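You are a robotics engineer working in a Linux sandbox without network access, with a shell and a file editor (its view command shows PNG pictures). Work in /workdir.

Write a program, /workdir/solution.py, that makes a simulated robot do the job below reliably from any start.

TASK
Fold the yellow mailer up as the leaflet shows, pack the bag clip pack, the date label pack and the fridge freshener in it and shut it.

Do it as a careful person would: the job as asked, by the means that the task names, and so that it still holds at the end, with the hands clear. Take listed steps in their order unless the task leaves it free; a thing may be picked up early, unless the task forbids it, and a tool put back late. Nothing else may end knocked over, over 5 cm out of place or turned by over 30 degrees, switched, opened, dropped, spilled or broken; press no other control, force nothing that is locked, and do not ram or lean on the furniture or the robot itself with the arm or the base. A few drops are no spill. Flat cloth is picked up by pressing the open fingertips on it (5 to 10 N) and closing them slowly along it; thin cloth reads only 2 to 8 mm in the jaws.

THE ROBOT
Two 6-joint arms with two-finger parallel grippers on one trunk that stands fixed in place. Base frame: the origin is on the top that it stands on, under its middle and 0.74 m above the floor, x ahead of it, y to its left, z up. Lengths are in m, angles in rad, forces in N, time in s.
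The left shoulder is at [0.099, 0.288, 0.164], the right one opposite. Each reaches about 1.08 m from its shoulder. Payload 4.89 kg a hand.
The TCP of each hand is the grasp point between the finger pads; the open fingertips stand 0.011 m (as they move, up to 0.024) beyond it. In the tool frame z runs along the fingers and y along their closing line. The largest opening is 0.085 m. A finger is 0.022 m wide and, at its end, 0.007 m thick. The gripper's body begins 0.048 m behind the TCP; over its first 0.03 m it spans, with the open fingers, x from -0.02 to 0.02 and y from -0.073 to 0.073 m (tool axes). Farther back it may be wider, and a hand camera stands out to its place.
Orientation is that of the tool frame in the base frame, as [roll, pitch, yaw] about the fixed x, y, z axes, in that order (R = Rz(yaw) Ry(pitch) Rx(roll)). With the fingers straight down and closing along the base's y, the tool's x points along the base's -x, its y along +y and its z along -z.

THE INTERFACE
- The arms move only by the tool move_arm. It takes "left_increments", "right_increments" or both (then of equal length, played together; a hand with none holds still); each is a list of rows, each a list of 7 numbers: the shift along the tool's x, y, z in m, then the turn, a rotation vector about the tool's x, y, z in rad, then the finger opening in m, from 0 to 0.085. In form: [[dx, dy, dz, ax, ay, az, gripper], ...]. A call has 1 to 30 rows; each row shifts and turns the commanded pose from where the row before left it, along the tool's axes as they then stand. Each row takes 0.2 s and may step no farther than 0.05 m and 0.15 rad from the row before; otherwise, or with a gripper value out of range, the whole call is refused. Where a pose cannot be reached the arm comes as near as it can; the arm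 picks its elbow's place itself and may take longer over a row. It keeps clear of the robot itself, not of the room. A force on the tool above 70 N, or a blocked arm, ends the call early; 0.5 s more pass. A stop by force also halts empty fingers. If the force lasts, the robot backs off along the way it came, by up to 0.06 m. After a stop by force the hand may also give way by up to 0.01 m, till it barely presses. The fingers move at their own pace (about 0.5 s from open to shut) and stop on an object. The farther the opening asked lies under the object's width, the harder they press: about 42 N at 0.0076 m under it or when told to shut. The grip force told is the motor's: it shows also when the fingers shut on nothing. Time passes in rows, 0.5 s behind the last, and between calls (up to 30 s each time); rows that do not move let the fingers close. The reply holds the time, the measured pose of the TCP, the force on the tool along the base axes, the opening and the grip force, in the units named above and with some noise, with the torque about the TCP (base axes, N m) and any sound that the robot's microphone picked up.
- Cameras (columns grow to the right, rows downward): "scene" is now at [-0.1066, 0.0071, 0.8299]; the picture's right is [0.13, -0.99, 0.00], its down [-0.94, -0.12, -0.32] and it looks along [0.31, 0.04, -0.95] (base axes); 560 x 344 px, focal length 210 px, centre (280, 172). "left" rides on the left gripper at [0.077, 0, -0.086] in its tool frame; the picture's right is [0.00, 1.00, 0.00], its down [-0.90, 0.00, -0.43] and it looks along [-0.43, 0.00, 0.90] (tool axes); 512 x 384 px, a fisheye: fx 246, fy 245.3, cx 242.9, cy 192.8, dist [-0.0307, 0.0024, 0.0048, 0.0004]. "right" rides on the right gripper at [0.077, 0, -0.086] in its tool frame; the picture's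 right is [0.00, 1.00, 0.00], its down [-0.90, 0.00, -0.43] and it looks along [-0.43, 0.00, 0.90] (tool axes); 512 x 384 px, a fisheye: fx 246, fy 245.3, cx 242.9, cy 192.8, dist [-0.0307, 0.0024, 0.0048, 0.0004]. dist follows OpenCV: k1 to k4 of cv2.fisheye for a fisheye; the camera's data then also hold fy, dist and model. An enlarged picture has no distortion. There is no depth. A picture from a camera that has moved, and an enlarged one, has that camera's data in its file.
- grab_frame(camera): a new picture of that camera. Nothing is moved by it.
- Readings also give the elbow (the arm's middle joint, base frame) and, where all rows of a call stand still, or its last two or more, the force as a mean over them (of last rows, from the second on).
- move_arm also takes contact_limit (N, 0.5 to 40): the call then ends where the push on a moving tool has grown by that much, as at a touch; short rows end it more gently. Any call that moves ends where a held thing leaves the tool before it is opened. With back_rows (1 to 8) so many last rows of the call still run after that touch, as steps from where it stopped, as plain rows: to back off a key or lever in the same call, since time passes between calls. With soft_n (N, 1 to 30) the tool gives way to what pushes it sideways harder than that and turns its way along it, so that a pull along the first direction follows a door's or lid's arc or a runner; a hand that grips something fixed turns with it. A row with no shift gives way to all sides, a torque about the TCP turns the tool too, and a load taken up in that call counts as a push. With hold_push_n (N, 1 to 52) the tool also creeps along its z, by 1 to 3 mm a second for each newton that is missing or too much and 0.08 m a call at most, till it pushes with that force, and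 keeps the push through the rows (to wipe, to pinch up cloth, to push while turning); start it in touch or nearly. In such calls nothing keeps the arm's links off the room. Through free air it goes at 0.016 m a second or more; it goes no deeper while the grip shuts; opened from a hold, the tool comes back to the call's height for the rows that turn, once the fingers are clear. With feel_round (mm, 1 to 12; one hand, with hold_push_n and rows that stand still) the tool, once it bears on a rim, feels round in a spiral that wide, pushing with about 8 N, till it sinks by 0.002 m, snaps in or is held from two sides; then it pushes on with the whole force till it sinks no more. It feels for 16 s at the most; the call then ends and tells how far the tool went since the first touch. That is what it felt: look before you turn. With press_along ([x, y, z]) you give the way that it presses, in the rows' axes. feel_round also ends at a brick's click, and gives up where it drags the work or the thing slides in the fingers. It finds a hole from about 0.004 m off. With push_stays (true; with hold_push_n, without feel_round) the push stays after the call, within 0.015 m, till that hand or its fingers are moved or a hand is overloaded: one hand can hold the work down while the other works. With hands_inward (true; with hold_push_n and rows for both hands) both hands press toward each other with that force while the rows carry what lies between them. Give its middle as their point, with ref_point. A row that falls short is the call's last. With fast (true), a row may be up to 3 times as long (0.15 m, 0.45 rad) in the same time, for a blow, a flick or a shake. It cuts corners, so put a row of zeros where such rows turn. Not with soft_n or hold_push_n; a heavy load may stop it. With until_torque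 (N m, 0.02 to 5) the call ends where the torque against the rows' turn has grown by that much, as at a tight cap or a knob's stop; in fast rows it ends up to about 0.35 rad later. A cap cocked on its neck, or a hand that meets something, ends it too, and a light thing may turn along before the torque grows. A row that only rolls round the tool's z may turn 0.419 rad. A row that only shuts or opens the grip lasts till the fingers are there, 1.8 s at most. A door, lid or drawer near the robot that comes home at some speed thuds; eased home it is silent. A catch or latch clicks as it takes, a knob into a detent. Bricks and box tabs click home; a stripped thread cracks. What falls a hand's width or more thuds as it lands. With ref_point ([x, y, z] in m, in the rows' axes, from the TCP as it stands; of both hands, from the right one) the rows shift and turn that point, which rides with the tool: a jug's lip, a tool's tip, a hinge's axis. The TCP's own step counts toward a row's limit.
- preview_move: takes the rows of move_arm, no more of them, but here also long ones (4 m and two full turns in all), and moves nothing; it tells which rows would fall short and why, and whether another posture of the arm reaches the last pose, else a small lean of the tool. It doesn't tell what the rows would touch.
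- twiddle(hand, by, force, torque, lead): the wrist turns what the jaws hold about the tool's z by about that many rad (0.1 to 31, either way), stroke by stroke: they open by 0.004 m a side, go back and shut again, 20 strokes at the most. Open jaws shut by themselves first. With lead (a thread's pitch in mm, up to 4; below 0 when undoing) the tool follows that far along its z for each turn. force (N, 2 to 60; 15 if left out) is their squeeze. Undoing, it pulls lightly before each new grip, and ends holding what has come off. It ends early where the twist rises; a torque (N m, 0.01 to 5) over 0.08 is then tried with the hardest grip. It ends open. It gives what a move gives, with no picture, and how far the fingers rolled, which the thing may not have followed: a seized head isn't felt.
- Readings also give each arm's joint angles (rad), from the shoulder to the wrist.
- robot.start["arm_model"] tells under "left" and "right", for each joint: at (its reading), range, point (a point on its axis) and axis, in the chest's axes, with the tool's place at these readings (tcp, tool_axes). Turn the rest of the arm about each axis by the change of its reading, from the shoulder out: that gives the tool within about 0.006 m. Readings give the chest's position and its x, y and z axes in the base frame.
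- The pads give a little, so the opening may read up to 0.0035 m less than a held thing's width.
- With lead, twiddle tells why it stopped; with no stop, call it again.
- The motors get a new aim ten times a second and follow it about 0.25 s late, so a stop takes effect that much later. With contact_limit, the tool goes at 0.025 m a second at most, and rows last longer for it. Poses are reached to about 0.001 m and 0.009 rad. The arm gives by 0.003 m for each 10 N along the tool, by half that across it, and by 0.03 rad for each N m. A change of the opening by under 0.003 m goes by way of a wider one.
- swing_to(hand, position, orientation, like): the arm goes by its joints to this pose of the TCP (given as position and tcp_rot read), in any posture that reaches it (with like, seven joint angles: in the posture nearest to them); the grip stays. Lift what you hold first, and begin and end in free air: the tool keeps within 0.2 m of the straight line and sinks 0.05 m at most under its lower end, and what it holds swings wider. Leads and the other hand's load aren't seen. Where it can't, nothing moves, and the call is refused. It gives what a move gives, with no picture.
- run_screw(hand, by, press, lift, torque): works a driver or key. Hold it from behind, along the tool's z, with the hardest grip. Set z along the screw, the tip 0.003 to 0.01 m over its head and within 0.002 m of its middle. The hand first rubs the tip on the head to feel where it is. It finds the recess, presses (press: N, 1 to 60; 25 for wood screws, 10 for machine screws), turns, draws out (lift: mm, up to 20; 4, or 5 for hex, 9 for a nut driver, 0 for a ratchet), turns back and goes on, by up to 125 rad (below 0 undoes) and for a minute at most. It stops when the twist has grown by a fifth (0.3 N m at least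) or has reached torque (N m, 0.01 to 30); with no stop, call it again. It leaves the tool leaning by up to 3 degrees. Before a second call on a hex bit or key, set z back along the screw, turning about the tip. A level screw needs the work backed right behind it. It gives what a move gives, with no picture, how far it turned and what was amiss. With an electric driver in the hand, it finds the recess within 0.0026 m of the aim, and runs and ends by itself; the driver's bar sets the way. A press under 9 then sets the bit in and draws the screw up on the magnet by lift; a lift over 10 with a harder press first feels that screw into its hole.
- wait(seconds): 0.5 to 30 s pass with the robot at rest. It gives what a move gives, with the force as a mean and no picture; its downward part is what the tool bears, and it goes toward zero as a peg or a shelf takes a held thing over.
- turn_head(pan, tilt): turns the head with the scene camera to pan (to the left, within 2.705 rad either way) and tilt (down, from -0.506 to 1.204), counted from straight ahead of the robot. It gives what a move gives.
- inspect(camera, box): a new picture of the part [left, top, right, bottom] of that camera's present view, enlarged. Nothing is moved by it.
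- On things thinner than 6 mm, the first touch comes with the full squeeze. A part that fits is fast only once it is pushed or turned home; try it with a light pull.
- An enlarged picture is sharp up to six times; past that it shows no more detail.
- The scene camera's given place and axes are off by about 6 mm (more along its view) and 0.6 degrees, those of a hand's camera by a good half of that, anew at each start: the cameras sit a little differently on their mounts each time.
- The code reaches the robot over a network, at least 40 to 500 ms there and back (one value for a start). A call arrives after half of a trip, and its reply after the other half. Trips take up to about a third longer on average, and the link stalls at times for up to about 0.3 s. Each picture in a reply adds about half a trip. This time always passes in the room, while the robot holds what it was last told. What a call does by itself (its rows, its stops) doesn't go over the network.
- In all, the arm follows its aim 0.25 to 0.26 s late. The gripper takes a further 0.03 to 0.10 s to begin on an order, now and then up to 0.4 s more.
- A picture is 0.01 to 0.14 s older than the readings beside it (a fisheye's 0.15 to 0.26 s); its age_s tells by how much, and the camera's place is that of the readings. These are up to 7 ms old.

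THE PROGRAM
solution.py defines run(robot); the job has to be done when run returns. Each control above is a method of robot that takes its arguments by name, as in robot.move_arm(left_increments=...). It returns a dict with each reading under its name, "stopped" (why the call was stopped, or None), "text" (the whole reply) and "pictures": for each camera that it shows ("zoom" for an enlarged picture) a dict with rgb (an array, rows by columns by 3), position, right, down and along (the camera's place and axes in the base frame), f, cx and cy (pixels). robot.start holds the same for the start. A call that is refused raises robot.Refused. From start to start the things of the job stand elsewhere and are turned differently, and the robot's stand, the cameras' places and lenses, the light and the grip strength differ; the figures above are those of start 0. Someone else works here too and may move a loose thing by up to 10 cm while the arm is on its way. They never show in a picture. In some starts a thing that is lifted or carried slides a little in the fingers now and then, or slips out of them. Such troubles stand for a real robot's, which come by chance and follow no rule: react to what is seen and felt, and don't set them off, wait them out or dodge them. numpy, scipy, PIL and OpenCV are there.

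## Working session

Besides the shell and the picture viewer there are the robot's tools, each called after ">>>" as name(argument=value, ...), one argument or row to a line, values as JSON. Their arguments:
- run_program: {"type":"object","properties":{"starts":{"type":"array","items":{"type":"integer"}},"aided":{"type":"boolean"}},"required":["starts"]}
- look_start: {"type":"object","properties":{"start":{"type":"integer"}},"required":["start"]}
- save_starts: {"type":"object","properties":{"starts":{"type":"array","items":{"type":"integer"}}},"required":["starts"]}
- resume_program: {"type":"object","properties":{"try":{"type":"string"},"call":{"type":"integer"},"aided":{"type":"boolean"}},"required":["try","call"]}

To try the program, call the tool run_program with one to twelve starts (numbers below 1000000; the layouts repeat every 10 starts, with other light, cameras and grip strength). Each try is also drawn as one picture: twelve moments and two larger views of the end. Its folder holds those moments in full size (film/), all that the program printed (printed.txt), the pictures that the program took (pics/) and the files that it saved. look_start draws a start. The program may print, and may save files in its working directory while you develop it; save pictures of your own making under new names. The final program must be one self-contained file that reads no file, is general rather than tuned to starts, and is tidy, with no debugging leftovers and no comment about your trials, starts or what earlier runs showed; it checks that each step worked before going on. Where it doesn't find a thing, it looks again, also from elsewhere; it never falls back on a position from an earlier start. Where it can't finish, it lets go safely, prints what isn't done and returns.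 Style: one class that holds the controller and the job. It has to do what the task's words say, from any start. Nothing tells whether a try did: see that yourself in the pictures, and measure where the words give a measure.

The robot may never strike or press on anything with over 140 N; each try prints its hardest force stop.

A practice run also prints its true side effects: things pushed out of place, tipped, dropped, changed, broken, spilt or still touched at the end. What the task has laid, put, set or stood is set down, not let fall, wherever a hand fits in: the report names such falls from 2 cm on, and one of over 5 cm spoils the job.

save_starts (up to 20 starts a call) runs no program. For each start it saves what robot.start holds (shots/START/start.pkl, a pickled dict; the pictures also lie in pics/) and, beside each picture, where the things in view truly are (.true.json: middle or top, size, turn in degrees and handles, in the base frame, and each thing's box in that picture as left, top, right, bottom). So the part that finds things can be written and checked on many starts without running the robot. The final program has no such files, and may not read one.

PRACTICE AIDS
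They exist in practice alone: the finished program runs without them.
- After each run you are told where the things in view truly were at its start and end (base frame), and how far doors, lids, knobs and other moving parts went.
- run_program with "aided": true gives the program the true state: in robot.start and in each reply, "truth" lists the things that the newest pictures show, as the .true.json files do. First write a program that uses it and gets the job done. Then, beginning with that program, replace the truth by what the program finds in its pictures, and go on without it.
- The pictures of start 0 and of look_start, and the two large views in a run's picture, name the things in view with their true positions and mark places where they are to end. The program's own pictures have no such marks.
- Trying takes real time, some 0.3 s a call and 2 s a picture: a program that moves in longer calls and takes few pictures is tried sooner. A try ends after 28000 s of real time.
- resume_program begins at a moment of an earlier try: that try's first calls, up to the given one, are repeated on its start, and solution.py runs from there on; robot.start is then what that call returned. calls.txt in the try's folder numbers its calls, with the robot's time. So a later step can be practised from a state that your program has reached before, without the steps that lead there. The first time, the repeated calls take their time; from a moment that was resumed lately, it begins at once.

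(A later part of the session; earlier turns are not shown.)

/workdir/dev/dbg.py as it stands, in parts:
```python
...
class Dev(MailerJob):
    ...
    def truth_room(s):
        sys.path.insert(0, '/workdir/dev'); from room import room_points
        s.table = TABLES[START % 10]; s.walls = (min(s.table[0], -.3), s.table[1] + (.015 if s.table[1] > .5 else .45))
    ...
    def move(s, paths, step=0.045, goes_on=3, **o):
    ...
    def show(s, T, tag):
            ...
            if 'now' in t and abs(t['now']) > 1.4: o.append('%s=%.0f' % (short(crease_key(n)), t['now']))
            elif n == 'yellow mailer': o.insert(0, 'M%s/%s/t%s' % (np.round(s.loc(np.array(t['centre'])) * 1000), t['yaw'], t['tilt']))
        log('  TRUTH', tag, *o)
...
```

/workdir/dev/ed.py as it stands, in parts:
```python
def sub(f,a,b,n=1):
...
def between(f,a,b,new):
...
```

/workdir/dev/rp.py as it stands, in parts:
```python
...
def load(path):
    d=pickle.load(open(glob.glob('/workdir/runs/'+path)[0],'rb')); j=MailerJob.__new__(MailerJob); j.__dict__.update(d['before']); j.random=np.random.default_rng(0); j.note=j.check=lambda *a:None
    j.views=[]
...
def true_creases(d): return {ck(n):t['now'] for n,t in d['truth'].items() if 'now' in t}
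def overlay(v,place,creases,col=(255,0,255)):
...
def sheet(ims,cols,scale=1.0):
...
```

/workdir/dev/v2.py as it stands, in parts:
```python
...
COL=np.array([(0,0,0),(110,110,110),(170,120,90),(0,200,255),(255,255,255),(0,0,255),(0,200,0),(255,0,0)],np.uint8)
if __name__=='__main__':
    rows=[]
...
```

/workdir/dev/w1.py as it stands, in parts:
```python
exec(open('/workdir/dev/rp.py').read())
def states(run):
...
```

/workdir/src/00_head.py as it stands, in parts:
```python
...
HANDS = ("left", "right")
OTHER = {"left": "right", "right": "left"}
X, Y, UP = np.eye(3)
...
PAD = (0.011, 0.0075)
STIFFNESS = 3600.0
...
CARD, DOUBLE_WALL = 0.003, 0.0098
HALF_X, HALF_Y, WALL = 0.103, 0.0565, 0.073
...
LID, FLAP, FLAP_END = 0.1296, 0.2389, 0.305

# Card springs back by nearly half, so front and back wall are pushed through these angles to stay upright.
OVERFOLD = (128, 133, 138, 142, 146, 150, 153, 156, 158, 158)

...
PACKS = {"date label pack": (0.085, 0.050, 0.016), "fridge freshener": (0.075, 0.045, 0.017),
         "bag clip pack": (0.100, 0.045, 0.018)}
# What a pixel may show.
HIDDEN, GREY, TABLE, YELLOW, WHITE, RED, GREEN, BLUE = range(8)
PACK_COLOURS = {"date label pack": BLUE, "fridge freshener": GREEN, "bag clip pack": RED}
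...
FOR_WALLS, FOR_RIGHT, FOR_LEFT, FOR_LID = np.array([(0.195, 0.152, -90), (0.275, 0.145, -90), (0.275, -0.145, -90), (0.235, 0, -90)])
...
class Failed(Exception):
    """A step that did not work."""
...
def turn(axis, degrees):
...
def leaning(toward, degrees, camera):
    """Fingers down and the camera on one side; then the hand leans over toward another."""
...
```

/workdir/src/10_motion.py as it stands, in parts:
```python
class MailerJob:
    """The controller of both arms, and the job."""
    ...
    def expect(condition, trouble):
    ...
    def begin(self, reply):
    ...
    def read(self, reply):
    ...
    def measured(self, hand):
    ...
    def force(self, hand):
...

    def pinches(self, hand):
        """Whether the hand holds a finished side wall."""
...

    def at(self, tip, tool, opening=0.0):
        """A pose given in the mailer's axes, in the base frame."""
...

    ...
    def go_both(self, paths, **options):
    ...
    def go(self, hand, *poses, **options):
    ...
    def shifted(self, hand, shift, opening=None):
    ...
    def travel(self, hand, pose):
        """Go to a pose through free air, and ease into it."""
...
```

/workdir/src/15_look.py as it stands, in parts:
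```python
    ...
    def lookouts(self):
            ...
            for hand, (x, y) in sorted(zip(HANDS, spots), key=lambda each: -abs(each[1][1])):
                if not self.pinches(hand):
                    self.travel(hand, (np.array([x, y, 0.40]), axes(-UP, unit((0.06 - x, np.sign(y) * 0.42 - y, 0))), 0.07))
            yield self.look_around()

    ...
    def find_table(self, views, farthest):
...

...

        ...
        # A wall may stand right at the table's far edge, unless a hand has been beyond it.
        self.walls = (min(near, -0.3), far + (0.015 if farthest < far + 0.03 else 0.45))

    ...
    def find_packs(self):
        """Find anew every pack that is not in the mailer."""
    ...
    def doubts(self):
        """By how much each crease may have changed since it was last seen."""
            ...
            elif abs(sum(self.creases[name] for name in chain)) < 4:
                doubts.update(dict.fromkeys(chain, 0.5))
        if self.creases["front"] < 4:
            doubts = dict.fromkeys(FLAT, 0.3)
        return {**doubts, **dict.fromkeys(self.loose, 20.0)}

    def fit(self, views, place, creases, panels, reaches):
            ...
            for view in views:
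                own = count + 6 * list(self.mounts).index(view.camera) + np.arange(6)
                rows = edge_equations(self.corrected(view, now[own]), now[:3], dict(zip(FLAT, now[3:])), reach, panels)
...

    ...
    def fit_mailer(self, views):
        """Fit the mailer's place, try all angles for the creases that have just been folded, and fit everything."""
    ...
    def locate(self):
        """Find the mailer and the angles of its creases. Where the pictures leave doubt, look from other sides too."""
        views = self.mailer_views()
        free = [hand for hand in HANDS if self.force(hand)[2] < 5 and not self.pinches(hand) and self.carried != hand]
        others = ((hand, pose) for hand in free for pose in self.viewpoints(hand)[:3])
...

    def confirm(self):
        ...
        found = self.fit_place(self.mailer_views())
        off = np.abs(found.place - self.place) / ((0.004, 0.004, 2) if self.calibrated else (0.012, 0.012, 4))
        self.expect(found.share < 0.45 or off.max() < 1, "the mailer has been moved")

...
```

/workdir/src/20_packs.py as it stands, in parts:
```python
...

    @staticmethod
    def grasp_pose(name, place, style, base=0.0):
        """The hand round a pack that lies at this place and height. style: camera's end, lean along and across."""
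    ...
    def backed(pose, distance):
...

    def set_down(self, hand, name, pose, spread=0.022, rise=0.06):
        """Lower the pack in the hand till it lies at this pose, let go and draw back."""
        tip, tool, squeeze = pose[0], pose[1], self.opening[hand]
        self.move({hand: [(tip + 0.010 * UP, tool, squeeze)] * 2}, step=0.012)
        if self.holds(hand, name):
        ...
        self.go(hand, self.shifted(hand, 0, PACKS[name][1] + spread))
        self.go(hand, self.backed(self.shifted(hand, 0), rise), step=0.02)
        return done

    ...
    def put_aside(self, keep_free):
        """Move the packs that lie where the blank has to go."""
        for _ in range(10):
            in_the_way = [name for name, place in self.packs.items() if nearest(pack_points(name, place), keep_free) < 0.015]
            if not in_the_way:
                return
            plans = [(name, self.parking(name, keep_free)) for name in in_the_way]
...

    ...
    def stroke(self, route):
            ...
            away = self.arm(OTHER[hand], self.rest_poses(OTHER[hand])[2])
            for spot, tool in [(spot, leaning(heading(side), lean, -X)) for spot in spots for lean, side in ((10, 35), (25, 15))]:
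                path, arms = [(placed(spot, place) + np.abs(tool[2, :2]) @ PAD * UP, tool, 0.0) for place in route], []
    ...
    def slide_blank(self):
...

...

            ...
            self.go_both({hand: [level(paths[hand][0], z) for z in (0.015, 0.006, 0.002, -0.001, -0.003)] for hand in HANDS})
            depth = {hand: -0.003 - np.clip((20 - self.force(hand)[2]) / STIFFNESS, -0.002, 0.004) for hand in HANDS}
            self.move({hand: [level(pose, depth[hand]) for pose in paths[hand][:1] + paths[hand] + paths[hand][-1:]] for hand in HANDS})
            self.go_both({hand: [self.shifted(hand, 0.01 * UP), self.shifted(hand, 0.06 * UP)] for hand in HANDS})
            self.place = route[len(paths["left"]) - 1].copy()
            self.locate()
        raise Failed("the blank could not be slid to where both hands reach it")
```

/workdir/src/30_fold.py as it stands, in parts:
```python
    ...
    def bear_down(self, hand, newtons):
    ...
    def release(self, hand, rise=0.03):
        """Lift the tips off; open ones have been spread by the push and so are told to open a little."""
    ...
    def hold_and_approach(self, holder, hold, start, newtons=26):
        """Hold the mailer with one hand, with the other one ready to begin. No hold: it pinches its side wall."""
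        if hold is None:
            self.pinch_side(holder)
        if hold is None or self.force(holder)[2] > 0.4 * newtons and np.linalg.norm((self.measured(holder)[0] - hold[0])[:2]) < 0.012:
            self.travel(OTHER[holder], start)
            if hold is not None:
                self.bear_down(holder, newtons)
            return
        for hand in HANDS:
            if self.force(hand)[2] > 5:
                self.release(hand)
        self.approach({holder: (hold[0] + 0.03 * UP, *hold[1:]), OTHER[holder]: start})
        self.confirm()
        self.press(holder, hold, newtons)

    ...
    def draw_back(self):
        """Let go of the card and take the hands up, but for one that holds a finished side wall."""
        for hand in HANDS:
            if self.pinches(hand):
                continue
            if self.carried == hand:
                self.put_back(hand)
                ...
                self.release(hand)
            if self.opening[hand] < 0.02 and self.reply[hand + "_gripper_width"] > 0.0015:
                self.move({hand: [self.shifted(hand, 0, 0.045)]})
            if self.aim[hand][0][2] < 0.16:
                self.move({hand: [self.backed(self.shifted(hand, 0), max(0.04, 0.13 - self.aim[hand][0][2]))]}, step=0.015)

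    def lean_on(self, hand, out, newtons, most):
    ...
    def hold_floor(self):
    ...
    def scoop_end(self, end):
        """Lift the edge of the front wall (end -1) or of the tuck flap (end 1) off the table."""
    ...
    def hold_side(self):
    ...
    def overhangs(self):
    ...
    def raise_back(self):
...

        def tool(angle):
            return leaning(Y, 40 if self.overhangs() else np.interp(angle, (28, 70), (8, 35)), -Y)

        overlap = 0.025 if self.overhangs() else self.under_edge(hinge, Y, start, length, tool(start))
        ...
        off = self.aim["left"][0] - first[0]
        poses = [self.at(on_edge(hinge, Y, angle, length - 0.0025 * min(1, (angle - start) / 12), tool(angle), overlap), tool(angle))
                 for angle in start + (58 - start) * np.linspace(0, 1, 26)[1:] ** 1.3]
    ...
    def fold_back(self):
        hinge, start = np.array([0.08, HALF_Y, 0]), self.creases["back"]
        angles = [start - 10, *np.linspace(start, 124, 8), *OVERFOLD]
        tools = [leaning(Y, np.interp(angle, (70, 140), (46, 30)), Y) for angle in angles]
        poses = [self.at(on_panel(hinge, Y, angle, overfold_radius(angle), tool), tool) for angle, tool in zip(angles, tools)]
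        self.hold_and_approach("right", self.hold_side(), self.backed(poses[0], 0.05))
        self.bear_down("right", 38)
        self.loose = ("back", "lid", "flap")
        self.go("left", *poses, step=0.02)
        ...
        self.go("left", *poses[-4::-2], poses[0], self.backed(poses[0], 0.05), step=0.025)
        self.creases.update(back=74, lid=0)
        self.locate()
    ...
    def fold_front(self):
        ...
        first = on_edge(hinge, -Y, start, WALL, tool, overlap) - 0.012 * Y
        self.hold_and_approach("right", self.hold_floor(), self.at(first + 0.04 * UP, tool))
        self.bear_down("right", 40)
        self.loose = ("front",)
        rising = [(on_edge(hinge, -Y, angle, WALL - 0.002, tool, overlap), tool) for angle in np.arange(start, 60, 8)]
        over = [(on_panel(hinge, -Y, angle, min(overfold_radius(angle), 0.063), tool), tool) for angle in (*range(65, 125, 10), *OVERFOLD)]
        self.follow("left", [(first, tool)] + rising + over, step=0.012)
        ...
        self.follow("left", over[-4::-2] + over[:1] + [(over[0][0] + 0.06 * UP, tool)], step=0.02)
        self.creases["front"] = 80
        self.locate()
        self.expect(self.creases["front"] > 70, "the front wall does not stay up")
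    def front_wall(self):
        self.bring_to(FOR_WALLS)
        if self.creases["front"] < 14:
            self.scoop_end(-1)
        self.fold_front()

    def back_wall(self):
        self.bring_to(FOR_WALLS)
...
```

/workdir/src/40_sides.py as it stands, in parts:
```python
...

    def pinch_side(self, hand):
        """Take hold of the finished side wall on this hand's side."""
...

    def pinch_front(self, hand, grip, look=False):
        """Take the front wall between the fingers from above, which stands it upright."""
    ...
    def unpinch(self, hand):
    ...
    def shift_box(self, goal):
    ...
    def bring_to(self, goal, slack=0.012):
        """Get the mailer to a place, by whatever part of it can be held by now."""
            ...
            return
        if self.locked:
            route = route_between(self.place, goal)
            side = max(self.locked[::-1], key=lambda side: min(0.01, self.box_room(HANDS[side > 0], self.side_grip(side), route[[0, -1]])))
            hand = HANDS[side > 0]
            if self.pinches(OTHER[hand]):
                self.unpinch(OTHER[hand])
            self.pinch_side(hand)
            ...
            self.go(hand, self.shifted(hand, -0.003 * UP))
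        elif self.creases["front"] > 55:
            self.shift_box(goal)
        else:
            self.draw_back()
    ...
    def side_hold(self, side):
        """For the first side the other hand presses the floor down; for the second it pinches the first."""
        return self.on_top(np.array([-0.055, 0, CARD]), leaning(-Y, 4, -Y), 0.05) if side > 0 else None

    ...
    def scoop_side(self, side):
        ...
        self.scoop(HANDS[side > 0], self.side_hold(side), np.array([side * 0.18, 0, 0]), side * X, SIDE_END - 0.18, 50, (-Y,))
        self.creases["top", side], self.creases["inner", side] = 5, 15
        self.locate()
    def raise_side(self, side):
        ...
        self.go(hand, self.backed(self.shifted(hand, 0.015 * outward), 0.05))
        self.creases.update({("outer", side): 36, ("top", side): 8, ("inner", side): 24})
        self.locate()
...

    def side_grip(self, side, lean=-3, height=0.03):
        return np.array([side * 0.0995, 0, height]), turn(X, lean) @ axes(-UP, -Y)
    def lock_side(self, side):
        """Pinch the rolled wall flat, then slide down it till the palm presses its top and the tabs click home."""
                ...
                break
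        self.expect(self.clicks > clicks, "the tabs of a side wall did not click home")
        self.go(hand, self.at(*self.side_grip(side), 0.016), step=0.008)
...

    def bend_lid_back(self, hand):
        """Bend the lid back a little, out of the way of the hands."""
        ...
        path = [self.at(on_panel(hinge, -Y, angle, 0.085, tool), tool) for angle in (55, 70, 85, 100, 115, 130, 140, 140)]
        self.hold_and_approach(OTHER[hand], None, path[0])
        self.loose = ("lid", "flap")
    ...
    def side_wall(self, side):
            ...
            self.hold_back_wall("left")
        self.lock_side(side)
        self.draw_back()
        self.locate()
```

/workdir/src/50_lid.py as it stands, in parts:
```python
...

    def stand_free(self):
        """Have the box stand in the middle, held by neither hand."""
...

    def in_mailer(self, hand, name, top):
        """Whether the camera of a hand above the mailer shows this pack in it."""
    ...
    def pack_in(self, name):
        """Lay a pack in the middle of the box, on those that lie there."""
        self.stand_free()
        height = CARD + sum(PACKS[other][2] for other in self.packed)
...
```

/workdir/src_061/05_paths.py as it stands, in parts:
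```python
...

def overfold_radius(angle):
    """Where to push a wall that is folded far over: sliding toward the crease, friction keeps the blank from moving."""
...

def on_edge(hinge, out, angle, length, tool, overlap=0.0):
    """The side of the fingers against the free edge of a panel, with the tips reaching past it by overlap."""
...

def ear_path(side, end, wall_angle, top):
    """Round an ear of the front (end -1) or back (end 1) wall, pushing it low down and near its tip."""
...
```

```bash
cd /workdir && cp -r src src_065 && cat > dev/e1.py <<'E'
import sys; sys.path.insert(0,'/workdir/dev')
from ed import *
f='src/05_paths.py'
between(f,'def overfold_radius(angle):','def on_edge(','''def on_wall(hinge, out, angle, tool):
    """The tips pushing a wall over. They slide toward its crease, so that their friction keeps the blank from moving."""
    a = np.radians(angle)
    along, under = np.cos(a) * out + np.sin(a) * UP, np.sin(a) * out - np.cos(a) * UP
    radius = np.interp(angle, (65, 124, 160), (0.063, 0.056, 0.048))
    return hinge + CARD / 2 * (UP + under) + radius * along + PAD[0] * abs(under @ tool[:, 0]) * under


''')
f='src/00_head.py'
sub(f,'''so front and back wall are pushed through these angles to stay upright.
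OVERFOLD = (128, 133, 138, 142, 146, 150, 153, 156, 158, 158)''','''so front and back wall are pushed this far over to stay upright.
OVERFOLD = {"front": 159, "back": 153}''')
f='src/30_fold.py'
sub(f,'''        angles = [start - 10, *np.linspace(start, 124, 8), *OVERFOLD]''','''        angles = [start - 10, *np.linspace(start, 124, 8), *np.linspace(128, OVERFOLD["back"], 9), OVERFOLD["back"]]''')
sub(f,'on_panel(hinge, Y, angle, overfold_radius(angle), tool)','on_wall(hinge, Y, angle, tool)')
sub(f,'self.bear_down("right", 38)','self.bear_down("right", 34)')
sub(f,'''        self.creases.update(back=74, lid=0)''','''        self.creases.update({"back": 76, ("back ear", 1): -6, ("back ear", -1): -6})''')
sub(f,'''        self.hold_and_approach("right", self.hold_floor(), self.at(first + 0.04 * UP, tool))
        self.bear_down("right", 40)
''','''        self.hold_and_approach("right", self.hold_floor(), self.at(first + 0.04 * UP, tool), 30)
''')
sub(f,'''        over = [(on_panel(hinge, -Y, angle, min(overfold_radius(angle), 0.063), tool), tool) for angle in (*range(65, 125, 10), *OVERFOLD)]''',
'''        angles = (*range(65, 125, 10), *np.linspace(126, OVERFOLD["front"], 11), OVERFOLD["front"])
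        over = [(on_wall(hinge, -Y, angle, tool), tool) for angle in angles]''')
sub(f,'''        self.creases["front"] = 80
''','''        self.creases.update({"front": 82, ("front ear", 1): -19, ("front ear", -1): -19})
''')
sub(f,'''        self.hold_and_approach("right", self.hold_side(), self.backed(poses[0], 0.05))
        self.bear_down("right", 34)
''','''        self.hold_and_approach("right", self.hold_side(), self.backed(poses[0], 0.05), 34)
''')
sub(f,'''ready to begin. No hold: it pinches its side wall."""
        if hold is None:
            self.pinch_side(holder)
        if hold is None or self.force(holder)[2] > 0.4 * newtons and np.linalg.norm((self.measured(holder)[0] - hold[0])[:2]) < 0.012:
            self.travel(OTHER[holder], start)
            if hold is not None:
                self.bear_down(holder, newtons)
            return
''','''ready to begin."""
        if self.force(holder)[2] > 10 and np.linalg.norm((self.measured(holder)[0] - hold[0])[:2]) < 0.012:
            self.travel(OTHER[holder], start)
            return self.bear_down(holder, newtons)
''')
sub(f,'''take the hands up, but for one that holds a finished side wall."""
        for hand in HANDS:
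            if self.pinches(hand):
                continue
''','''take the hands up, the one last that holds it down."""
        for hand in sorted(HANDS, key=lambda hand: self.force(hand)[2] > 5):
''')
sub(f,'''        def tool(angle):
            return leaning(Y, 40 if self.overhangs() else np.interp(angle, (28, 70), (8, 35)), -Y)
''','''        behind = self.walls[1] - self.at(FLAP_END * Y, np.eye(3))[0][0]

        def tool(angle):
            return leaning(Y, 40 if self.overhangs() else np.interp(angle, (28, 70), (np.interp(behind, (0.07, 0.13), (-3, 8)), 35)), -Y)
''')
sub(f,'''length - 0.0025 * min(1, (angle - start) / 12), tool(angle)''','''length + np.interp(angle - start, (0, 8, 40), (0, -0.0015, 0.002)), tool(angle)''')
sub(f,'''        if self.creases["front"] < 14:
            self.scoop_end(-1)
        self.fold_front()
''','''        if self.creases["front"] < 14:
            self.scoop_end(-1)
        if self.creases["front"] < 78:
            self.fold_front()
''')
f='src/10_motion.py'
between(f,'    def pinches(self, hand):','    def at(self, tip','')
f='src/15_look.py'
sub(f,'''                if not self.pinches(hand):
                    self.travel(hand, (np.array([x, y, 0.40])''','''                self.travel(hand, (np.array([x, y, 0.40])''')
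sub(f,' and not self.pinches(hand) and',' and')
sub(f,'far + (0.015 if farthest','far + (0.005 if farthest')
f='src/40_sides.py'
between(f,'    def pinch_side(self, hand):','    def pinch_front(','')
between(f,'        if self.locked:\n            route','            self.shift_box(goal)\n','        if self.creases["front"] > 55:\n')
sub(f,'''presses the floor down; for the second it pinches the first."""''','''presses the floor down; for the second, the first side."""''')
sub(f,'0.05) if side > 0 else None','0.05) if side > 0 else self.hold_rim(1)')
sub(f,'self.hold_and_approach(OTHER[hand], None, path[0])','self.hold_and_approach(OTHER[hand], self.hold_rim(1), path[0])')
sub(f,'''        self.creases["top", side], self.creases["inner", side] = 5, 15''','''        self.creases["inner", side] = 15''')
sub(f,'''("top", side): 8, ("inner", side): 24}''','''("inner", side): 29}''')
between(f,'        self.expect(self.clicks > clicks, "the tabs','    def bend_lid_back','''        self.go(hand, self.shifted(hand, 0, 0.045))
        self.go(hand, self.backed(self.shifted(hand, 0), 0.07), step=0.025)
        self.draw_back()
        self.creases.update({("outer", side): 90, ("top", side): 79, ("inner", side): 101, "front": 83, "back": 83})
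        self.loose = (("outer", side),)
        self.locate()
        self.expect(self.clicks > clicks and self.creases["outer", side] > 82, "the tabs of a side wall did not click home")
        self.creases["outer", side] = 90
        self.locked.append(side)

''')
sub(f,'''        self.lock_side(side)
        self.draw_back()
        self.locate()
''','''        self.lock_side(side)
''')
sub(f,'''    def side_grip(self, side, lean=-3, height=0.03):''','''    @staticmethod
    def side_grip(side, lean, height):''')
f='src/50_lid.py'
between(f,'    def stand_free(self):','    def in_mailer','''    def bring_to_middle(self):
        self.bring_to(FOR_LID - (max(0, 0.615 - self.walls[1]), 0, 0), 0.02)

''')
sub(f,'self.stand_free()','self.bring_to_middle()',0)
f='src/60_job.py'
sub(f,'''                if self.pinches(hand):
                    self.unpinch(hand)
''','')
sub(f,'range(6)','range(8)')
f='src/20_packs.py'
sub(f,'''        self.go(hand, self.backed(self.shifted(hand, 0), rise), step=0.02)
        return done''','''        self.move({hand: [self.shifted(hand, rise * UP)]}, step=0.02)
        return done''')
sub(f,'def set_down(self, hand, name, pose, spread=0.022, rise=0.06)','def set_down(self, hand, name, pose, spread=0.022, rise=0.05)')
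sub(f,'''        self.move({hand: [(tip + 0.010 * UP, tool, squeeze)] * 2}, step=0.012)''','''        self.move({hand: [(tip + 0.022 * UP, tool, squeeze)] * 2}, step=0.012)''')
sub(f,'''        for _ in range(10):
            in_the_way =''','''        for _ in range(10):
            if len(self.packs) + len(self.packed) < len(PACKS):
                self.find_packs()
            in_the_way =''')
sub(f,'''for lean, side in ((10, 35), (25, 15))]:''','''for lean, side in ((25, 15), (22, 50), (22, -20))]:''')
sub(f,'''np.clip((20 - self.force(hand)[2]) / STIFFNESS, -0.002, 0.004) for hand in HANDS}
''','''np.clip((16 - self.force(hand)[2]) / STIFFNESS, -0.002, 0.004) for hand in HANDS}
''')
sub(f,'''            self.go_both({hand: [self.shifted(hand, 0.01 * UP), self.shifted(hand, 0.06 * UP)] for hand in HANDS})
            self.place = route[len(paths["left"]) - 1].copy()
''','''            behind = sum(np.linalg.norm([pose[0] - self.measured(hand)[0] for pose in paths[hand]], axis=1) for hand in HANDS)
            self.place = route[np.argmin(behind)].copy()
            self.go_both({hand: [self.shifted(hand, 0.01 * UP), self.shifted(hand, 0.06 * UP)] for hand in HANDS})
''')
E
python3 dev/e1.py && grep -n "pinches\|pinch_side\|stand_free\|overfold_radius" src/*.py dev/dbg.py dev/dry*.py; cat dev/dr.sh; cat dev/dry.py | head -120
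```

```text
dev/dry.py:39:_pin=MailerJob.pinches
dev/dry.py:40:Dev.pinches=lambda s,h: (1 if h=='right' else -1) in s.locked and s.opening[h]==0 and abs(s.loc(s.aim[h][0])-s.side_grip(1 if h=='right' else -1)[0]).max()<.006
cd /workdir; export OMP_NUM_THREADS=1 OPENBLAS_NUM_THREADS=1
echo $* | tr ' ' '\n' | xargs -P2 -I{} sh -c 'python3 dev/dry.py {} > /tmp/o{}.txt 2>&1'
for s in $*; do echo == $s; grep -h "${G:-STROKE\|FAIL\|RETRY\|PARK}" /tmp/d$s/log.txt | cut -c1-220; grep -v ^FAIL /tmp/o$s.txt | tail -4 | cut -c1-220; done
"""kinematic dry run: python3 dev/dry.py START"""
import os,sys,pickle
os.environ['START']=sys.argv[1]; os.makedirs('/tmp/d'+sys.argv[1],exist_ok=True); os.chdir('/tmp/d'+sys.argv[1])
exec(open('/workdir/solution.py').read())
class Fake:
    def __init__(s):
        s.start=pickle.load(open('/workdir/shots/%d/start.pkl'%(START%10),'rb')); s.now=dict(s.start); s.job=None; s.calls=0
    def move_arm(s,**k):
        n=dict(s.now); n['stopped']=None; n['text']=''; s.calls+=1; worst=(9,)
        count=0
        for h in HANDS:
            rows=k.get(h+'_increments')
            if not rows: continue
            p=np.array(n[h+'_position']); R=Rotation.from_euler('xyz',n[h+'_tcp_rot']).as_matrix(); count=len(rows)
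            for r in rows:
                assert np.linalg.norm(r[:3])<=0.05 and np.linalg.norm(r[3:6])<=0.15,r
                p=p+R@r[:3]; R=R@Rotation.from_rotvec(r[3:6]).as_matrix(); q=joints_for(h,p+TIP*R[:,2],R)
                assert q is not None
                if len([1 for x in HANDS if k.get(x+'_increments')])==1:
                    c=s.job.clearances(s.job.real(h),q,r[6],s.job.arm(OTHER[s.job.real(h)]),np.concatenate([s.job.room,[[0,0,0]]]))[:5]
                    worst=min(worst,(round(c.min(),3),'lim self mast other room'.split()[c.argmin()],h))
            n[h+'_position']=p; n[h+'_tcp_rot']=Rotation.from_matrix(R).as_euler('xyz'); n[h+'_joint angles']=np.insert(q,2,0); n[h+'_gripper_width']=r[6]
            n[h+'_wrist_force']=[0,0,0]
        if worst[0]<0.005: print('  tight',n['clock'],[f.name for f in __import__('traceback').extract_stack()[::-1] if f.name not in ('move','go','go_both','follow','move_arm')][:2],worst)
        n['clock']=round(n['clock']+0.2*count+0.8,2); s.now=n; return n
    def grab_frame(s,**k): return {}
    class Refused(Exception): pass
Dev.holds=lambda s,h,n: True
def press(s,h,pose,newtons=26): s.go(h,pose); s.reply[h+'_wrist_force']=[0,0,newtons]
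Dev.press=press
Dev.bear_down=Dev.lean_on=Dev.confirm=Dev.check=Dev.find_packs=lambda s,*a: None
Dev.take_aim=lambda s,h: None
Dev.save=lambda s: None
Dev.look_at_pack=lambda s,*a: True
def locate(s): s.loose=()
Dev.locate=locate
def squeeze(s,h,t): s.go(h,s.shifted(h,0,0.0)); s.reply[h+'_gripper_width']=t; s.clicks+=0
Dev.squeeze=squeeze
_pin=MailerJob.pinches
Dev.pinches=lambda s,h: (1 if h=='right' else -1) in s.locked and s.opening[h]==0 and abs(s.loc(s.aim[h][0])-s.side_grip(1 if h=='right' else -1)[0]).max()<.006
_ex=MailerJob.expect
Dev.expect=staticmethod(lambda c,t: None if 'click' in t or 'agree' in t else _ex(c,t))
Dev.view=Dev.close_up=lambda s,*a: None
Dev.mailer_views=lambda s: []
Dev.fit=lambda s,*a: SimpleNamespace(place=s.place,share=1,mounts=s.mounts)
edges_found=lambda *a: np.ones(1)
Dev.calibrate=MailerJob.calibrate
def survey(s):
    s.go_both({hand: [s.shifted(hand, (-0.04, 0, 0.40 - s.aim[hand][0][2]))] for hand in HANDS}); s.look_around=lambda: []
    s.seed(); g=s.lookouts()
    for _ in range(int(os.environ.get('LOOKS',2))): next(g)
Dev.survey=survey
_sd=MailerJob.set_down
Dev.set_down=lambda s,*a: _sd(s,*a) or True
_i=Dev.__init__
def init(s,robot): _i(s,robot); robot.job=s
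Dev.__init__=init
F=Fake(); t=time.time()
try: run(F)
finally: print('clock',F.now['clock'],'calls',F.calls,'cpu %.1f'%(time.time()-t),F.job.place,{k[:4]:v for k,v in F.job.packs.items()})
```

```bash
cd /workdir && for s in 10 11 12 14 15 18 19; do echo == $s; grep -A4 "squeeze r \[ *9[0-9] \|squeeze r \[10[0-9] " runs/065_start$s/log.txt | head -5 | sed "s/  */ /g" | cut -c1-150; done
```

```text
== 10
666.4 squeeze r [98 0 31] e [-1.6 0.2 0.9] F [-6 1 0] w9.2/24N H[ 5 -2 8] 
667.2 release l [-90 56 30] e [ 0.3 -0. -0.4] F [ 3 -1 -2] w3.0/20N H[-5 1 2] 
668.1 release l [-91 56 59] e [-1.3 -0.4 -1.4] F [ 2 1 -8] w2.8/20N H[-3 0 7] 
669.6 draw_back l [-92 56 59] e [-2.1 -0.2 -1.2] F [-3 0 -2] w44.8 H[3 0 0] 
671.2 draw_back l [-148 56 101] e [-0.3 -0.4 1.2] F [ 0 0 -1] w44.8 
== 11
876.8 squeeze r [98 1 30] e [-1.5 0.2 0.1] F [-4 0 0] w9.1/30N H[ 3 -1 6] 
877.7 release l [-89 56 29] e [-0.3 -0.5 -1. ] F [4 0 0] w3.1/26N H[-5 0 0] 
878.6 release l [-89 56 60] e [-1. -0.7 0.2] F [ 3 -1 -8] w2.7/26N H[-2 1 10] 
879.7 draw_back l [-90 56 60] e [-1.5 -0.1 0.6] F [-4 -1 -2] w44.6 H[4 0 1] 
881.5 draw_back l [-147 55 100] e [-0.7 -1. 0.4] F [ 0 0 -1] w44.6 
== 12
686.7 squeeze r [98 1 31] e [-0.9 0.5 0.2] F [-7 2 0] w9.5/26N H[ 7 -1 7] 
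687.6 release l [-89 56 30] e [ 0.7 -0.5 -0.8] F [ 4 0 -2] w3.3/22N H[-4 0 1] 
688.4 release l [-91 54 60] e [-1.3 -2.4 -0.5] F [ 1 1 -9] w3.3/22N H[-1 -2 8] 
689.8 draw_back l [-90 55 60] e [-1.1 -2.1 -0.5] F [-2 0 -2] w44.6 H[ 2 -1 1] 
691.3 draw_back l [-149 56 100] e [-2.6 -0.9 0. ] F [1 1 0] w44.6 
== 14
640.6 squeeze r [98 0 30] e [-0.9 0.5 0.2] F [-7 1 0] w9.4/40N H[ 5 -1 7] 
641.5 release l [-88 56 30] e [ 0.4 -0.6 -0.5] F [ 3 1 -2] w3.0/35N H[-4 -1 1] 
642.5 release l [-89 56 61] e [-0.5 -0.6 0.9] F [ 0 2 -10] w2.8/35N H[ 1 -2 10] 
643.7 draw_back l [-90 57 62] e [-0.9 0.3 1.1] F [-4 0 -2] w44.7 H[4 0 1] 
645.5 draw_back l [-147 56 100] e [-0.7 -0.6 -0. ] F [0 0 0] w44.7 
== 15
634.9 squeeze r [99 0 30] e [-0.5 -0. 0.1] F [-4 0 -1] w9.6/30N H[ 2 -1 8] 
635.7 release l [-90 56 31] e [ 0.4 -0.1 -0.6] F [ 2 1 -1] w3.2/25N H[-1 -1 1] 
636.4 release l [-91 56 61] e [-0.7 -0.7 0.2] F [ 0 1 -8] w3.2/26N H[ 0 -2 8] 
637.4 draw_back l [-90 56 61] e [-0.4 -0.3 0.2] F [-3 1 -2] w44.9 H[2 1 1] 
639.0 draw_back l [-147 56 100] e [-0.3 -0.6 -0.4] F [-1 1 0] w44.9 
== 18
701.1 squeeze r [102 0 31] e [ 2.2 -0.2 1. ] F [ 6 -1 1] w9.6/38N H[-8 1 1] 
702.4 draw_back l [-93 58 29] e [-1. 0.5 0.2] F [-6 1 2] w44.8 H[ 5 -1 2] 
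704.6 draw_back l [-175 57 86] e [ 0.4 -0.3 0.8] F [-1 0 -1] w44.8 
 LOOK 36 locate clock 704.6 pics 3 cpu 1 share 0.71 err [0.5 0.9 0. ]
 TRUTH locate M[ 1. -0. 2.]/-90.0/t0 Rinn=102 Rout=90 Rtop=78 Rbe=90 Rfe=90 back=88 front=86
== 19
974.4 squeeze r [99 0 29] e [ 0. -0. -0.3] F [0 0 0] w9.6/28N 
975.6 draw_back l [-90 56 29] e [-0.2 -0.5 0.2] F [-1 -1 0] w44.7 
977.8 draw_back l [-173 55 84] e [ 0.1 -0.9 -2. ] F [ 0 -1 1] w44.7 
983.9 travel l [-59 2 239] e [ 0.7 2.1 -1.1] F [-1 0 0] w70.3 
988.4 travel l [-43 41 313] e [-0.3 -1.1 2.5] F [1 1 0] w70.3 
```

```bash
cd /workdir && cat > dev/e1.py <<'E'
import sys; sys.path.insert(0,'/workdir/dev')
from ed import *
f='src/30_fold.py'
sub(f,'''            if self.force(hand)[2] > 5:
                self.release(hand)
            if self.opening[hand] < 0.02 and self.reply[hand + "_gripper_width"] > 0.0015:
                self.move({hand: [self.shifted(hand, 0, 0.045)]})
''','''            if self.opening[hand] < 0.02 and self.reply[hand + "_gripper_width"] > 0.0015:
                self.move({hand: [self.shifted(hand, 0, 0.045)]})
            if self.force(hand)[2] > 5:
                self.release(hand)
''')
f='src/05_paths.py'
sub(f,'def ear_path(','''def reroll_path(side, start):
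    """The open hand takes a rolled side wall that has sprung back between its fingers, and stands it up again."""
    hinge, (tip, tool, opening) = side * HALF_X * X, roll_path(side, 80)[-1]
    swings = [turn(side * Y, angle) for angle in np.linspace(90 - start, 0, 10)]
    return [(hinge + swing @ (tip - hinge), swing @ tool, opening) for swing in swings]


def ear_path(''')
f='src/40_sides.py'
sub(f,'''        hand = HANDS[side > 0]
        path = [self.at(*pose) for pose in roll_path(side, self.creases["outer", side] - 10)]
''','''        hand, start = HANDS[side > 0], self.creases["outer", side]
        path = [self.at(*pose) for pose in (reroll_path(side, start - 5) if self.creases["inner", side] > 48 else roll_path(side, start - 10))]
''')
sub(f,'''        self.expect(self.clicks > clicks and self.creases["outer", side] > 82, "the tabs of a side wall did not click home")
''','''        if self.creases["outer", side] < 82:
            self.creases.update({("top", side): 42, ("inner", side): 72})
            raise Failed("the tabs of a side wall did not click home")
''')
f='src/15_look.py'
sub(f,'''                doubts.update(dict.fromkeys(chain, 0.5))
''','''                doubts.update(dict.fromkeys(chain, 0.5))
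            elif self.creases["inner", side] < 48:
                doubts["top", side] = 1.0
''')
f='dev/dry.py'
between(f,'_pin=MailerJob.pinches','_ex=','')
E
python3 dev/e1.py && sh dev/mk.sh && time G="FAIL\|RETRY\|NOWAY" sh dev/dr.sh 0 1 2 3 4 5 6 7 8 9; grep -c STROKE /tmp/d?/log.txt
```

```text
== 0
  tight 596.6 ['send', 'draw_back'] (np.float64(-0.003), 'self', 'left')
  tight 758.6 ['send', 'fold_flap'] (np.float64(0.002), 'other', 'right')
The mailer is folded, packed and shut.
clock 809.8 calls 362 cpu 28.3 [  0.235   0.    -90.   ] {}
== 1
  tight 622.6 ['send', 'draw_back'] (np.float64(-0.003), 'self', 'left')
  tight 805.8 ['send', 'fold_flap'] (np.float64(0.002), 'other', 'right')
The mailer is folded, packed and shut.
clock 857.0 calls 376 cpu 33.3 [  0.235   0.    -90.   ] {}
== 2
  NOWAY right [ 0.155 -0.216  0.052] [ 0.17 -0.47 -0.87] q [ 1.01 -0.18  2.5   1.98  1.98  2.3 ] [ 62.  47.  64. 229.  46.  28.] other [0.36 0.4  0.38]
  NOWAY right [-0.171 -0.115  0.052] [-0.5   0.   -0.87] q [ 1.45 -0.16  2.58  2.35  1.05 -1.71] [ 46.  59.  26. 251.  19.  28.] other [0.36 0.4  0.38]
  note RETRY there is no free way for the left hand ['lay_out', 'slide_blank', 'put_aside', 'carry', 'travel', 'plan', 'plan']
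  tight 647.6 ['send', 'draw_back'] (np.float64(-0.003), 'self', 'left')
  tight 806.4 ['send', 'fold_flap'] (np.float64(0.002), 'other', 'right')
The mailer is folded, packed and shut.
clock 857.6 calls 384 cpu 50.6 [  0.235   0.    -90.   ] {}
== 3
  tight 594.4 ['send', 'draw_back'] (np.float64(-0.003), 'self', 'left')
  tight 765.4 ['send', 'fold_flap'] (np.float64(0.002), 'other', 'right')
The mailer is folded, packed and shut.
clock 816.8 calls 365 cpu 25.7 [  0.235   0.    -90.   ] {}
== 4
  tight 633.8 ['send', 'draw_back'] (np.float64(-0.003), 'self', 'left')
  tight 824.0 ['send', 'fold_flap'] (np.float64(0.002), 'other', 'right')
The mailer is folded, packed and shut.
clock 875.2 calls 383 cpu 31.4 [  0.235   0.    -90.   ] {}
== 5
  tight 615.6 ['send', 'draw_back'] (np.float64(-0.003), 'self', 'right')
  tight 791.8 ['send', 'fold_flap'] (np.float64(0.002), 'other', 'left')
The mailer is folded, packed and shut.
clock 842.8 calls 366 cpu 24.0 [  0.235   0.    -90.   ] {}
== 6
  tight 624.8 ['send', 'draw_back'] (np.float64(-0.003), 'self', 'right')
  tight 816.8 ['send', 'fold_flap'] (np.float64(0.002), 'other', 'left')
The mailer is folded, packed and shut.
clock 868.2 calls 382 cpu 24.8 [  0.235   0.    -90.   ] {}
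== 7
  tight 773.4 ['send', 'travel'] (np.float64(0.002), 'room', 'left')
  tight 804.4 ['send', 'fold_flap'] (np.float64(0.002), 'other', 'left')
The mailer is folded, packed and shut.
clock 855.6 calls 377 cpu 21.5 [  0.215   0.    -90.   ] {}
== 8
  tight 615.2 ['send', 'draw_back'] (np.float64(-0.003), 'self', 'right')
  tight 783.4 ['send', 'fold_flap'] (np.float64(0.002), 'other', 'left')
The mailer is folded, packed and shut.
clock 834.6 calls 370 cpu 18.8 [  0.235   0.    -90.   ] {}
== 9
  tight 636.2 ['send', 'draw_back'] (np.float64(-0.003), 'self', 'left')
  tight 821.4 ['send', 'fold_flap'] (np.float64(0.002), 'other', 'right')
The mailer is folded, packed and shut.
clock 872.6 calls 380 cpu 26.7 [  0.235   0.    -90.   ] {}
/tmp/d0/log.txt:2
/tmp/d1/log.txt:1
/tmp/d2/log.txt:1
/tmp/d3/log.txt:2
/tmp/d4/log.txt:3
/tmp/d5/log.txt:1
/tmp/d6/log.txt:1
/tmp/d7/log.txt:1
/tmp/d8/log.txt:1
/tmp/d9/log.txt:2
real	2m34.686s
user	4m41.778s
sys	0m0.934s
```

```bash
cd /workdir && cat > dev/ev.py <<'E'
"""offline evaluation of locate: python3 dev/ev.py 'RUNGLOB' [loose filter]"""
exec(open('/workdir/dev/rp.py').read())
def short(k): return k if isinstance(k, str) else ('R' if k[1] > 0 else 'L') + ''.join(x[0] for x in k[0].split()) + ('' if ' ' in k[0] else k[0][1:3])
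def patch(j):
    c=j.creases
    if j.loose==('front',) and c['front']==80: c.update({'front':82,('front ear',1):-19,('front ear',-1):-19})
    if j.loose[:1]==('back',) and c['back']==74: c.update({'back':76,('back ear',1):-6,('back ear',-1):-6})
    for s in (1,-1):
        if c['top',s]==5: c['top',s]=0
        if c['top',s]==8: c['top',s]=0; c['inner',s]=29
def one(p):
    d=pickle.load(open(p,'rb')); tag=' '.join(map(short,d['before']['loose']))
    if not d['before']['calibrated'] or 'yellow mailer' not in d['truth'] or (len(sys.argv)>2 and tag not in sys.argv[2].split(',')): return
    j,d=load(p[len('/workdir/runs/'):]); patch(j); T=true_creases(d); m=d['truth']['yellow mailer']; out=[]
    for n in sorted({3,len(j.views)}):
        f=j.fit_mailer(j.views[:n]); e=(f.place-(*m['centre'][:2],m['yaw']))*(1000,1000,1); e[2]=(e[2]+180)%360-180
        out.append('n%d s%.2f '%(n,f.share)+' '.join('~%.1f'%f.spread[k] for k in j.loose)+(' E%s'%e.round(1) if abs(e).max()>2 else '')+''.join(' %s%+.0f'%(short(k),f.creases[k]-v) for k,v in T.items() if abs(f.creases[k]-v)>3.5))
    return '%-14s %s %s | '%(tag,p.split('/')[3][9:],p.split('/')[-1][:3])+' | '.join(out)
if __name__=='__main__':
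    from multiprocessing import Pool
    for r in sorted(filter(None,Pool(2).map(one,sorted(glob.glob('/workdir/runs/'+sys.argv[1]+'/looks/*locate*'))))): print(r)
E
export OMP_NUM_THREADS=1 OPENBLAS_NUM_THREADS=1; time python3 dev/ev.py '065_start1[0589]'
```

```text
               10 020 | n3 s0.93 
               10 025 | n3 s0.85 
               10 032 | n3 s0.70 
               10 037 | n3 s0.74 
               10 040 | n3 s0.55  Rinn-10 Rtop+10 | n4 s0.63  Rinn-10 Rtop+10
               10 042 | n3 s0.72 
               10 047 | n3 s0.43  E[3.3 0.4 0. ] Rinn-7 Rtop+8
               10 048 | n3 s0.42  E[2.9 0.5 0. ]
               10 049 | n3 s0.42  E[2.8 0.5 0. ]
               10 050 | n3 s0.40  E[ 3.7  0.4 -0. ]
               10 051 | n3 s0.40  E[ 3.8  0.4 -0. ]
               10 052 | n3 s0.40  E[ 3.6  0.4 -0. ]
               15 023 | n3 s0.90 
               15 031 | n3 s0.85 
               15 037 | n3 s0.73  Rinn-8 Rtop+8
               15 039 | n3 s0.85  E[0.7 2.6 0.3]
               15 044 | n3 s0.65  E[2.2 1.1 0.1] Rinn-5 Rtop+6
               15 045 | n3 s0.71  lid-6 Rfe+8 Rbe+9
               15 049 | n3 s0.65  lid-5 Rinn+36
               15 053 | n3 s0.66 
               15 055 | n3 s0.67  Rbe-7
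               15 058 | n3 s0.71 
               15 059 | n3 s0.71 
               15 061 | n3 s0.66 
               15 064 | n3 s0.69  Ltop+4
               15 065 | n3 s0.68  Ltop+4
               15 067 | n3 s0.72  Rtop+30 Rout+42 Ltop+4
               15 068 | n3 s0.80  Rwin-4 Ltop+4
               15 070 | n3 s0.80  Rwin-6
               15 071 | n3 s0.81  Rwin-6
               18 017 | n3 s0.88 
               18 023 | n3 s0.87 
               18 030 | n3 s0.83 
               18 036 | n3 s0.71 
               18 038 | n3 s0.87 
               18 042 | n3 s0.78 
               18 044 | n3 s0.57  Rinn-4 Rtop+4
               18 045 | n3 s0.77  lid-4 Rinn-4 Rtop+5
               18 051 | n3 s0.78  lid-4 Rtop+5 Rinn-4
               19 030 | n3 s0.90 
               19 036 | n3 s0.81 
               19 040 | n3 s0.81 
               19 047 | n3 s0.69 
               19 052 | n3 s0.68 
               19 055 | n3 s0.46  | n5 s0.63 
               19 057 | n3 s0.67 
               19 061 | n3 s0.63 
               19 063 | n3 s0.31  E[2.2 1.  0.2] Rinn-4
               19 064 | n3 s0.32  Rinn-4
               19 065 | n3 s0.34  Rinn-4
               19 066 | n3 s0.31  E[2.2 1.  0.2] Rinn-4
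               19 067 | n3 s0.31  E[2.3 1.  0.2] Rinn-4
Lbe            10 043 | n3 s0.64 ~0.6
Lbe            15 040 | n3 s0.78 ~0.6
Lbe            18 039 | n3 s0.80 ~0.5
Lbe            19 058 | n3 s0.59 ~0.6 flap+4 | n4 s0.64 ~1.0 flap+5
Lfe            10 044 | n3 s0.59 ~0.9 | n4 s0.62 ~0.7
Lfe            15 041 | n3 s0.72 ~1.0
Lfe            18 040 | n3 s0.72 ~1.1
Lfe            19 059 | n3 s0.56 ~1.7 | n4 s0.62 ~1.0 lid-4 flap+4
Lout Linn      10 045 | n3 s0.54 ~0.7 ~1.8 Rinn-4 Rtop+4 lid-5 flap+4 | n6 s0.64 ~0.3 ~1.4 Rinn-4 Rtop+4
Lout Linn      10 046 | n3 s0.61 ~0.4 ~1.1 Rinn-5 Rtop+6 | n6 s0.67 ~0.2 ~1.0 Rinn-5 Rtop+6
Lout Linn      15 042 | n3 s0.74 ~0.6 ~1.8 lid-5 flap+4 | n6 s0.74 ~0.3 ~1.4
Lout Linn      15 043 | n3 s0.75 ~0.4 ~1.2 Rinn-4 Rtop+5 | n6 s0.75 ~0.2 ~1.0 Rinn-4 Rtop+4
Lout Linn      18 041 | n3 s0.71 ~0.6 ~1.7 lid-7 flap+5 Lbe+10 | n6 s0.75 ~0.3 ~1.3 lid-4 Lbe+9
Lout Linn      18 043 | n3 s0.76 ~0.4 ~1.2 Rinn-4 Rtop+4 | n6 s0.78 ~0.2 ~1.0 Rinn-4 Rtop+4
Lout Linn      19 060 | n3 s0.48 ~0.6 ~1.8 lid-4 flap+5 | n6 s0.63 ~0.3 ~1.4 lid-4 flap+4
Lout Linn      19 062 | n3 s0.57 ~0.4 ~1.2 | n6 s0.65 ~0.2 ~1.0
Lwin           18 055 | n3 s0.76 ~0.4 Rtop+5 Rinn-4
Rbe            10 034 | n3 s0.69 ~0.5
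Rbe            15 033 | n3 s0.84 ~0.7
Rbe            18 032 | n3 s0.84 ~0.7
Rbe            19 049 | n3 s0.60 ~0.7
Rfe            10 035 | n3 s0.57 ~20.0 lid-5 flap+4 | n4 s0.61 ~1.2 lid-6 flap+5
Rfe            15 034 | n3 s0.77 ~1.1
Rfe            18 033 | n3 s0.82 ~0.9 lid-5
Rfe            19 050 | n3 s0.54 ~20.0 Rfe+29 lid-5 | n4 s0.60 ~0.8 lid-6 flap+5
Rout Rinn      10 036 | n3 s0.59 ~0.6 ~1.9 Lbe-4 lid-4 Lwin-4 flap+4 | n6 s0.68 ~0.3 ~1.4
Rout Rinn      10 039 | n3 s0.59 ~0.4 ~1.2 | n6 s0.65 ~0.2 ~1.0
Rout Rinn      15 035 | n3 s0.75 ~0.6 ~1.8 lid-5 Lwin-5 | n6 s0.80 ~0.3 ~1.4 lid-4
Rout Rinn      15 036 | n3 s0.81 ~0.4 ~1.2 Lbe-5 lid-4 | n6 s0.82 ~0.2 ~1.0
Rout Rinn      18 034 | n3 s0.79 ~0.5 ~1.7 Lbe-4 lid-4 Lwin-6 | n6 s0.76 ~0.3 ~1.4 lid-4 flap+4
Rout Rinn      18 035 | n3 s0.78 ~0.4 ~1.2 lid-5 Lwin-6 | n6 s0.76 ~0.2 ~1.0 lid-4 flap+4
Rout Rinn      19 051 | n3 s0.51 ~0.6 ~1.7 lid-4 flap+4 | n6 s0.63 ~0.3 ~1.3 lid-5
Rout Rinn      19 054 | n3 s0.49 ~0.4 ~1.2 | n6 s0.63 ~0.2 ~1.0 lid-4
Rwin           15 051 | n3 s0.47 ~1.6 Lwin+6 Rwin+12 lid-16 flap+8 | n6 s0.34 ~0.9 Lwin+13 Rwin+31 lid-15 flap-4
Rwin           15 052 | n3 s0.65 ~0.5
Rwin           15 057 | n3 s0.62 ~0.7 Lwin+6 Rwin+8 flap+15 lid-6
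Rwin           15 063 | n3 s0.61 ~0.7 Ltop+4 Lwin+7 Rwin+11 flap+17 lid-4
Rwin           18 053 | n3 s0.81 ~0.4
back lid flap  10 029 | n3 s0.73 ~0.5 ~0.7 ~0.6
back lid flap  10 030 | n3 s0.72 ~0.4 ~0.6 ~1.0 flap+4
back lid flap  15 028 | n3 s0.84 ~0.5 ~0.8 ~0.6
back lid flap  15 029 | n3 s0.73 ~0.4 ~0.5 ~0.6
back lid flap  18 027 | n3 s0.80 ~0.5 ~0.8 ~0.6 flap+5 Rwin+4
back lid flap  18 028 | n3 s0.67 ~0.3 ~0.5 ~0.5 Rfe-4 front+8
back lid flap  19 044 | n3 s0.71 ~0.5 ~0.8 ~0.7 Rbe-4
back lid flap  19 045 | n3 s0.65 ~0.4 ~0.6 ~1.1
flap           18 056 | n3 s0.74 ~0.6 Rtop+5 Rinn-4 Lwin-5
front          10 019 | n3 s0.84 ~0.4
front          10 022 | n3 s0.75 ~0.4
front          10 023 | n3 s0.79 ~0.5 front-21 Rfe+7 Lfe+9
front          10 027 | n3 s0.67 ~20.0 front-112 Rwin-4 | n4 s0.65 ~20.0 front-107 Rwin-4
front          15 018 | n3 s0.85 ~0.3
front          15 019 | n3 s0.81 ~1.3 front-24 Rfe+5 Lfe+7
front          15 021 | n3 s0.85 ~0.9
front          15 025 | n3 s0.77 ~0.2 Rwin-5
front          18 014 | n3 s0.82 ~0.4
front          18 015 | n3 s0.85 ~0.8
front          18 019 | n3 s0.85 ~0.7
front          18 021 | n3 s0.75 ~0.2
front          19 027 | n3 s0.79 ~0.4
front          19 028 | n3 s0.80 ~0.9 front-38 Rfe+17 Lfe+17
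front          19 032 | n3 s0.77 ~0.7
front          19 034 | n3 s0.78 ~0.7
front          19 038 | n3 s0.77 ~0.7
front          19 042 | n3 s0.63 ~1.8 front-18 Rwin-4 Lfe+8 | n4 s0.65 ~20.0 front-111 Rwin-4
lid            18 057 | n3 s0.77 ~0.4 Rtop+6 lid-7 Rinn-4 Lwin-5
lid flap       10 041 | n3 s0.55 ~1.3 ~2.1 | n5 s0.61 ~0.7 ~1.3
lid flap       15 026 | n3 s0.85 ~0.7 ~1.1
lid flap       15 038 | n3 s0.80 ~1.1 ~1.2
lid flap       18 025 | n3 s0.84 ~0.7 ~1.1
lid flap       18 037 | n3 s0.77 ~1.1 ~1.4
lid flap       19 056 | n3 s0.53 ~1.1 ~1.9 | n6 s0.65 ~0.5 ~0.6
real	1m42.907s
user	2m49.644s
sys	0m6.746s
```

```bash
cd /workdir && cat > dev/w1.py <<'E'
exec(open('/workdir/dev/rp.py').read())
ims=[]
for p in ('065_start10/looks/027*','065_start19/looks/028*','065_start18/looks/057*'):
    j,d=load(p); T={**j.creases,**true_creases(d)}; m=d['truth']['yellow mailer']
    print(p,j.creases['front'],T['front'],T['lid'],T['back'])
    for v in j.views[:3]:
        im=overlay(v,(*m['centre'][:2],m['yaw']),T); ims.append(cv2.resize(im,(512,int(512*im.shape[0]/im.shape[1])))[:384])
sheet(ims,3,0.9)
E
python3 dev/w1.py
```

```text
065_start10/looks/027* 80 81.7 -0.6 0.3
065_start19/looks/028* 18.551857368259633 77.4 -0.9 -0.0
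065_start18/looks/057* 82.1855414164813 82.9 92.3 90.1
```

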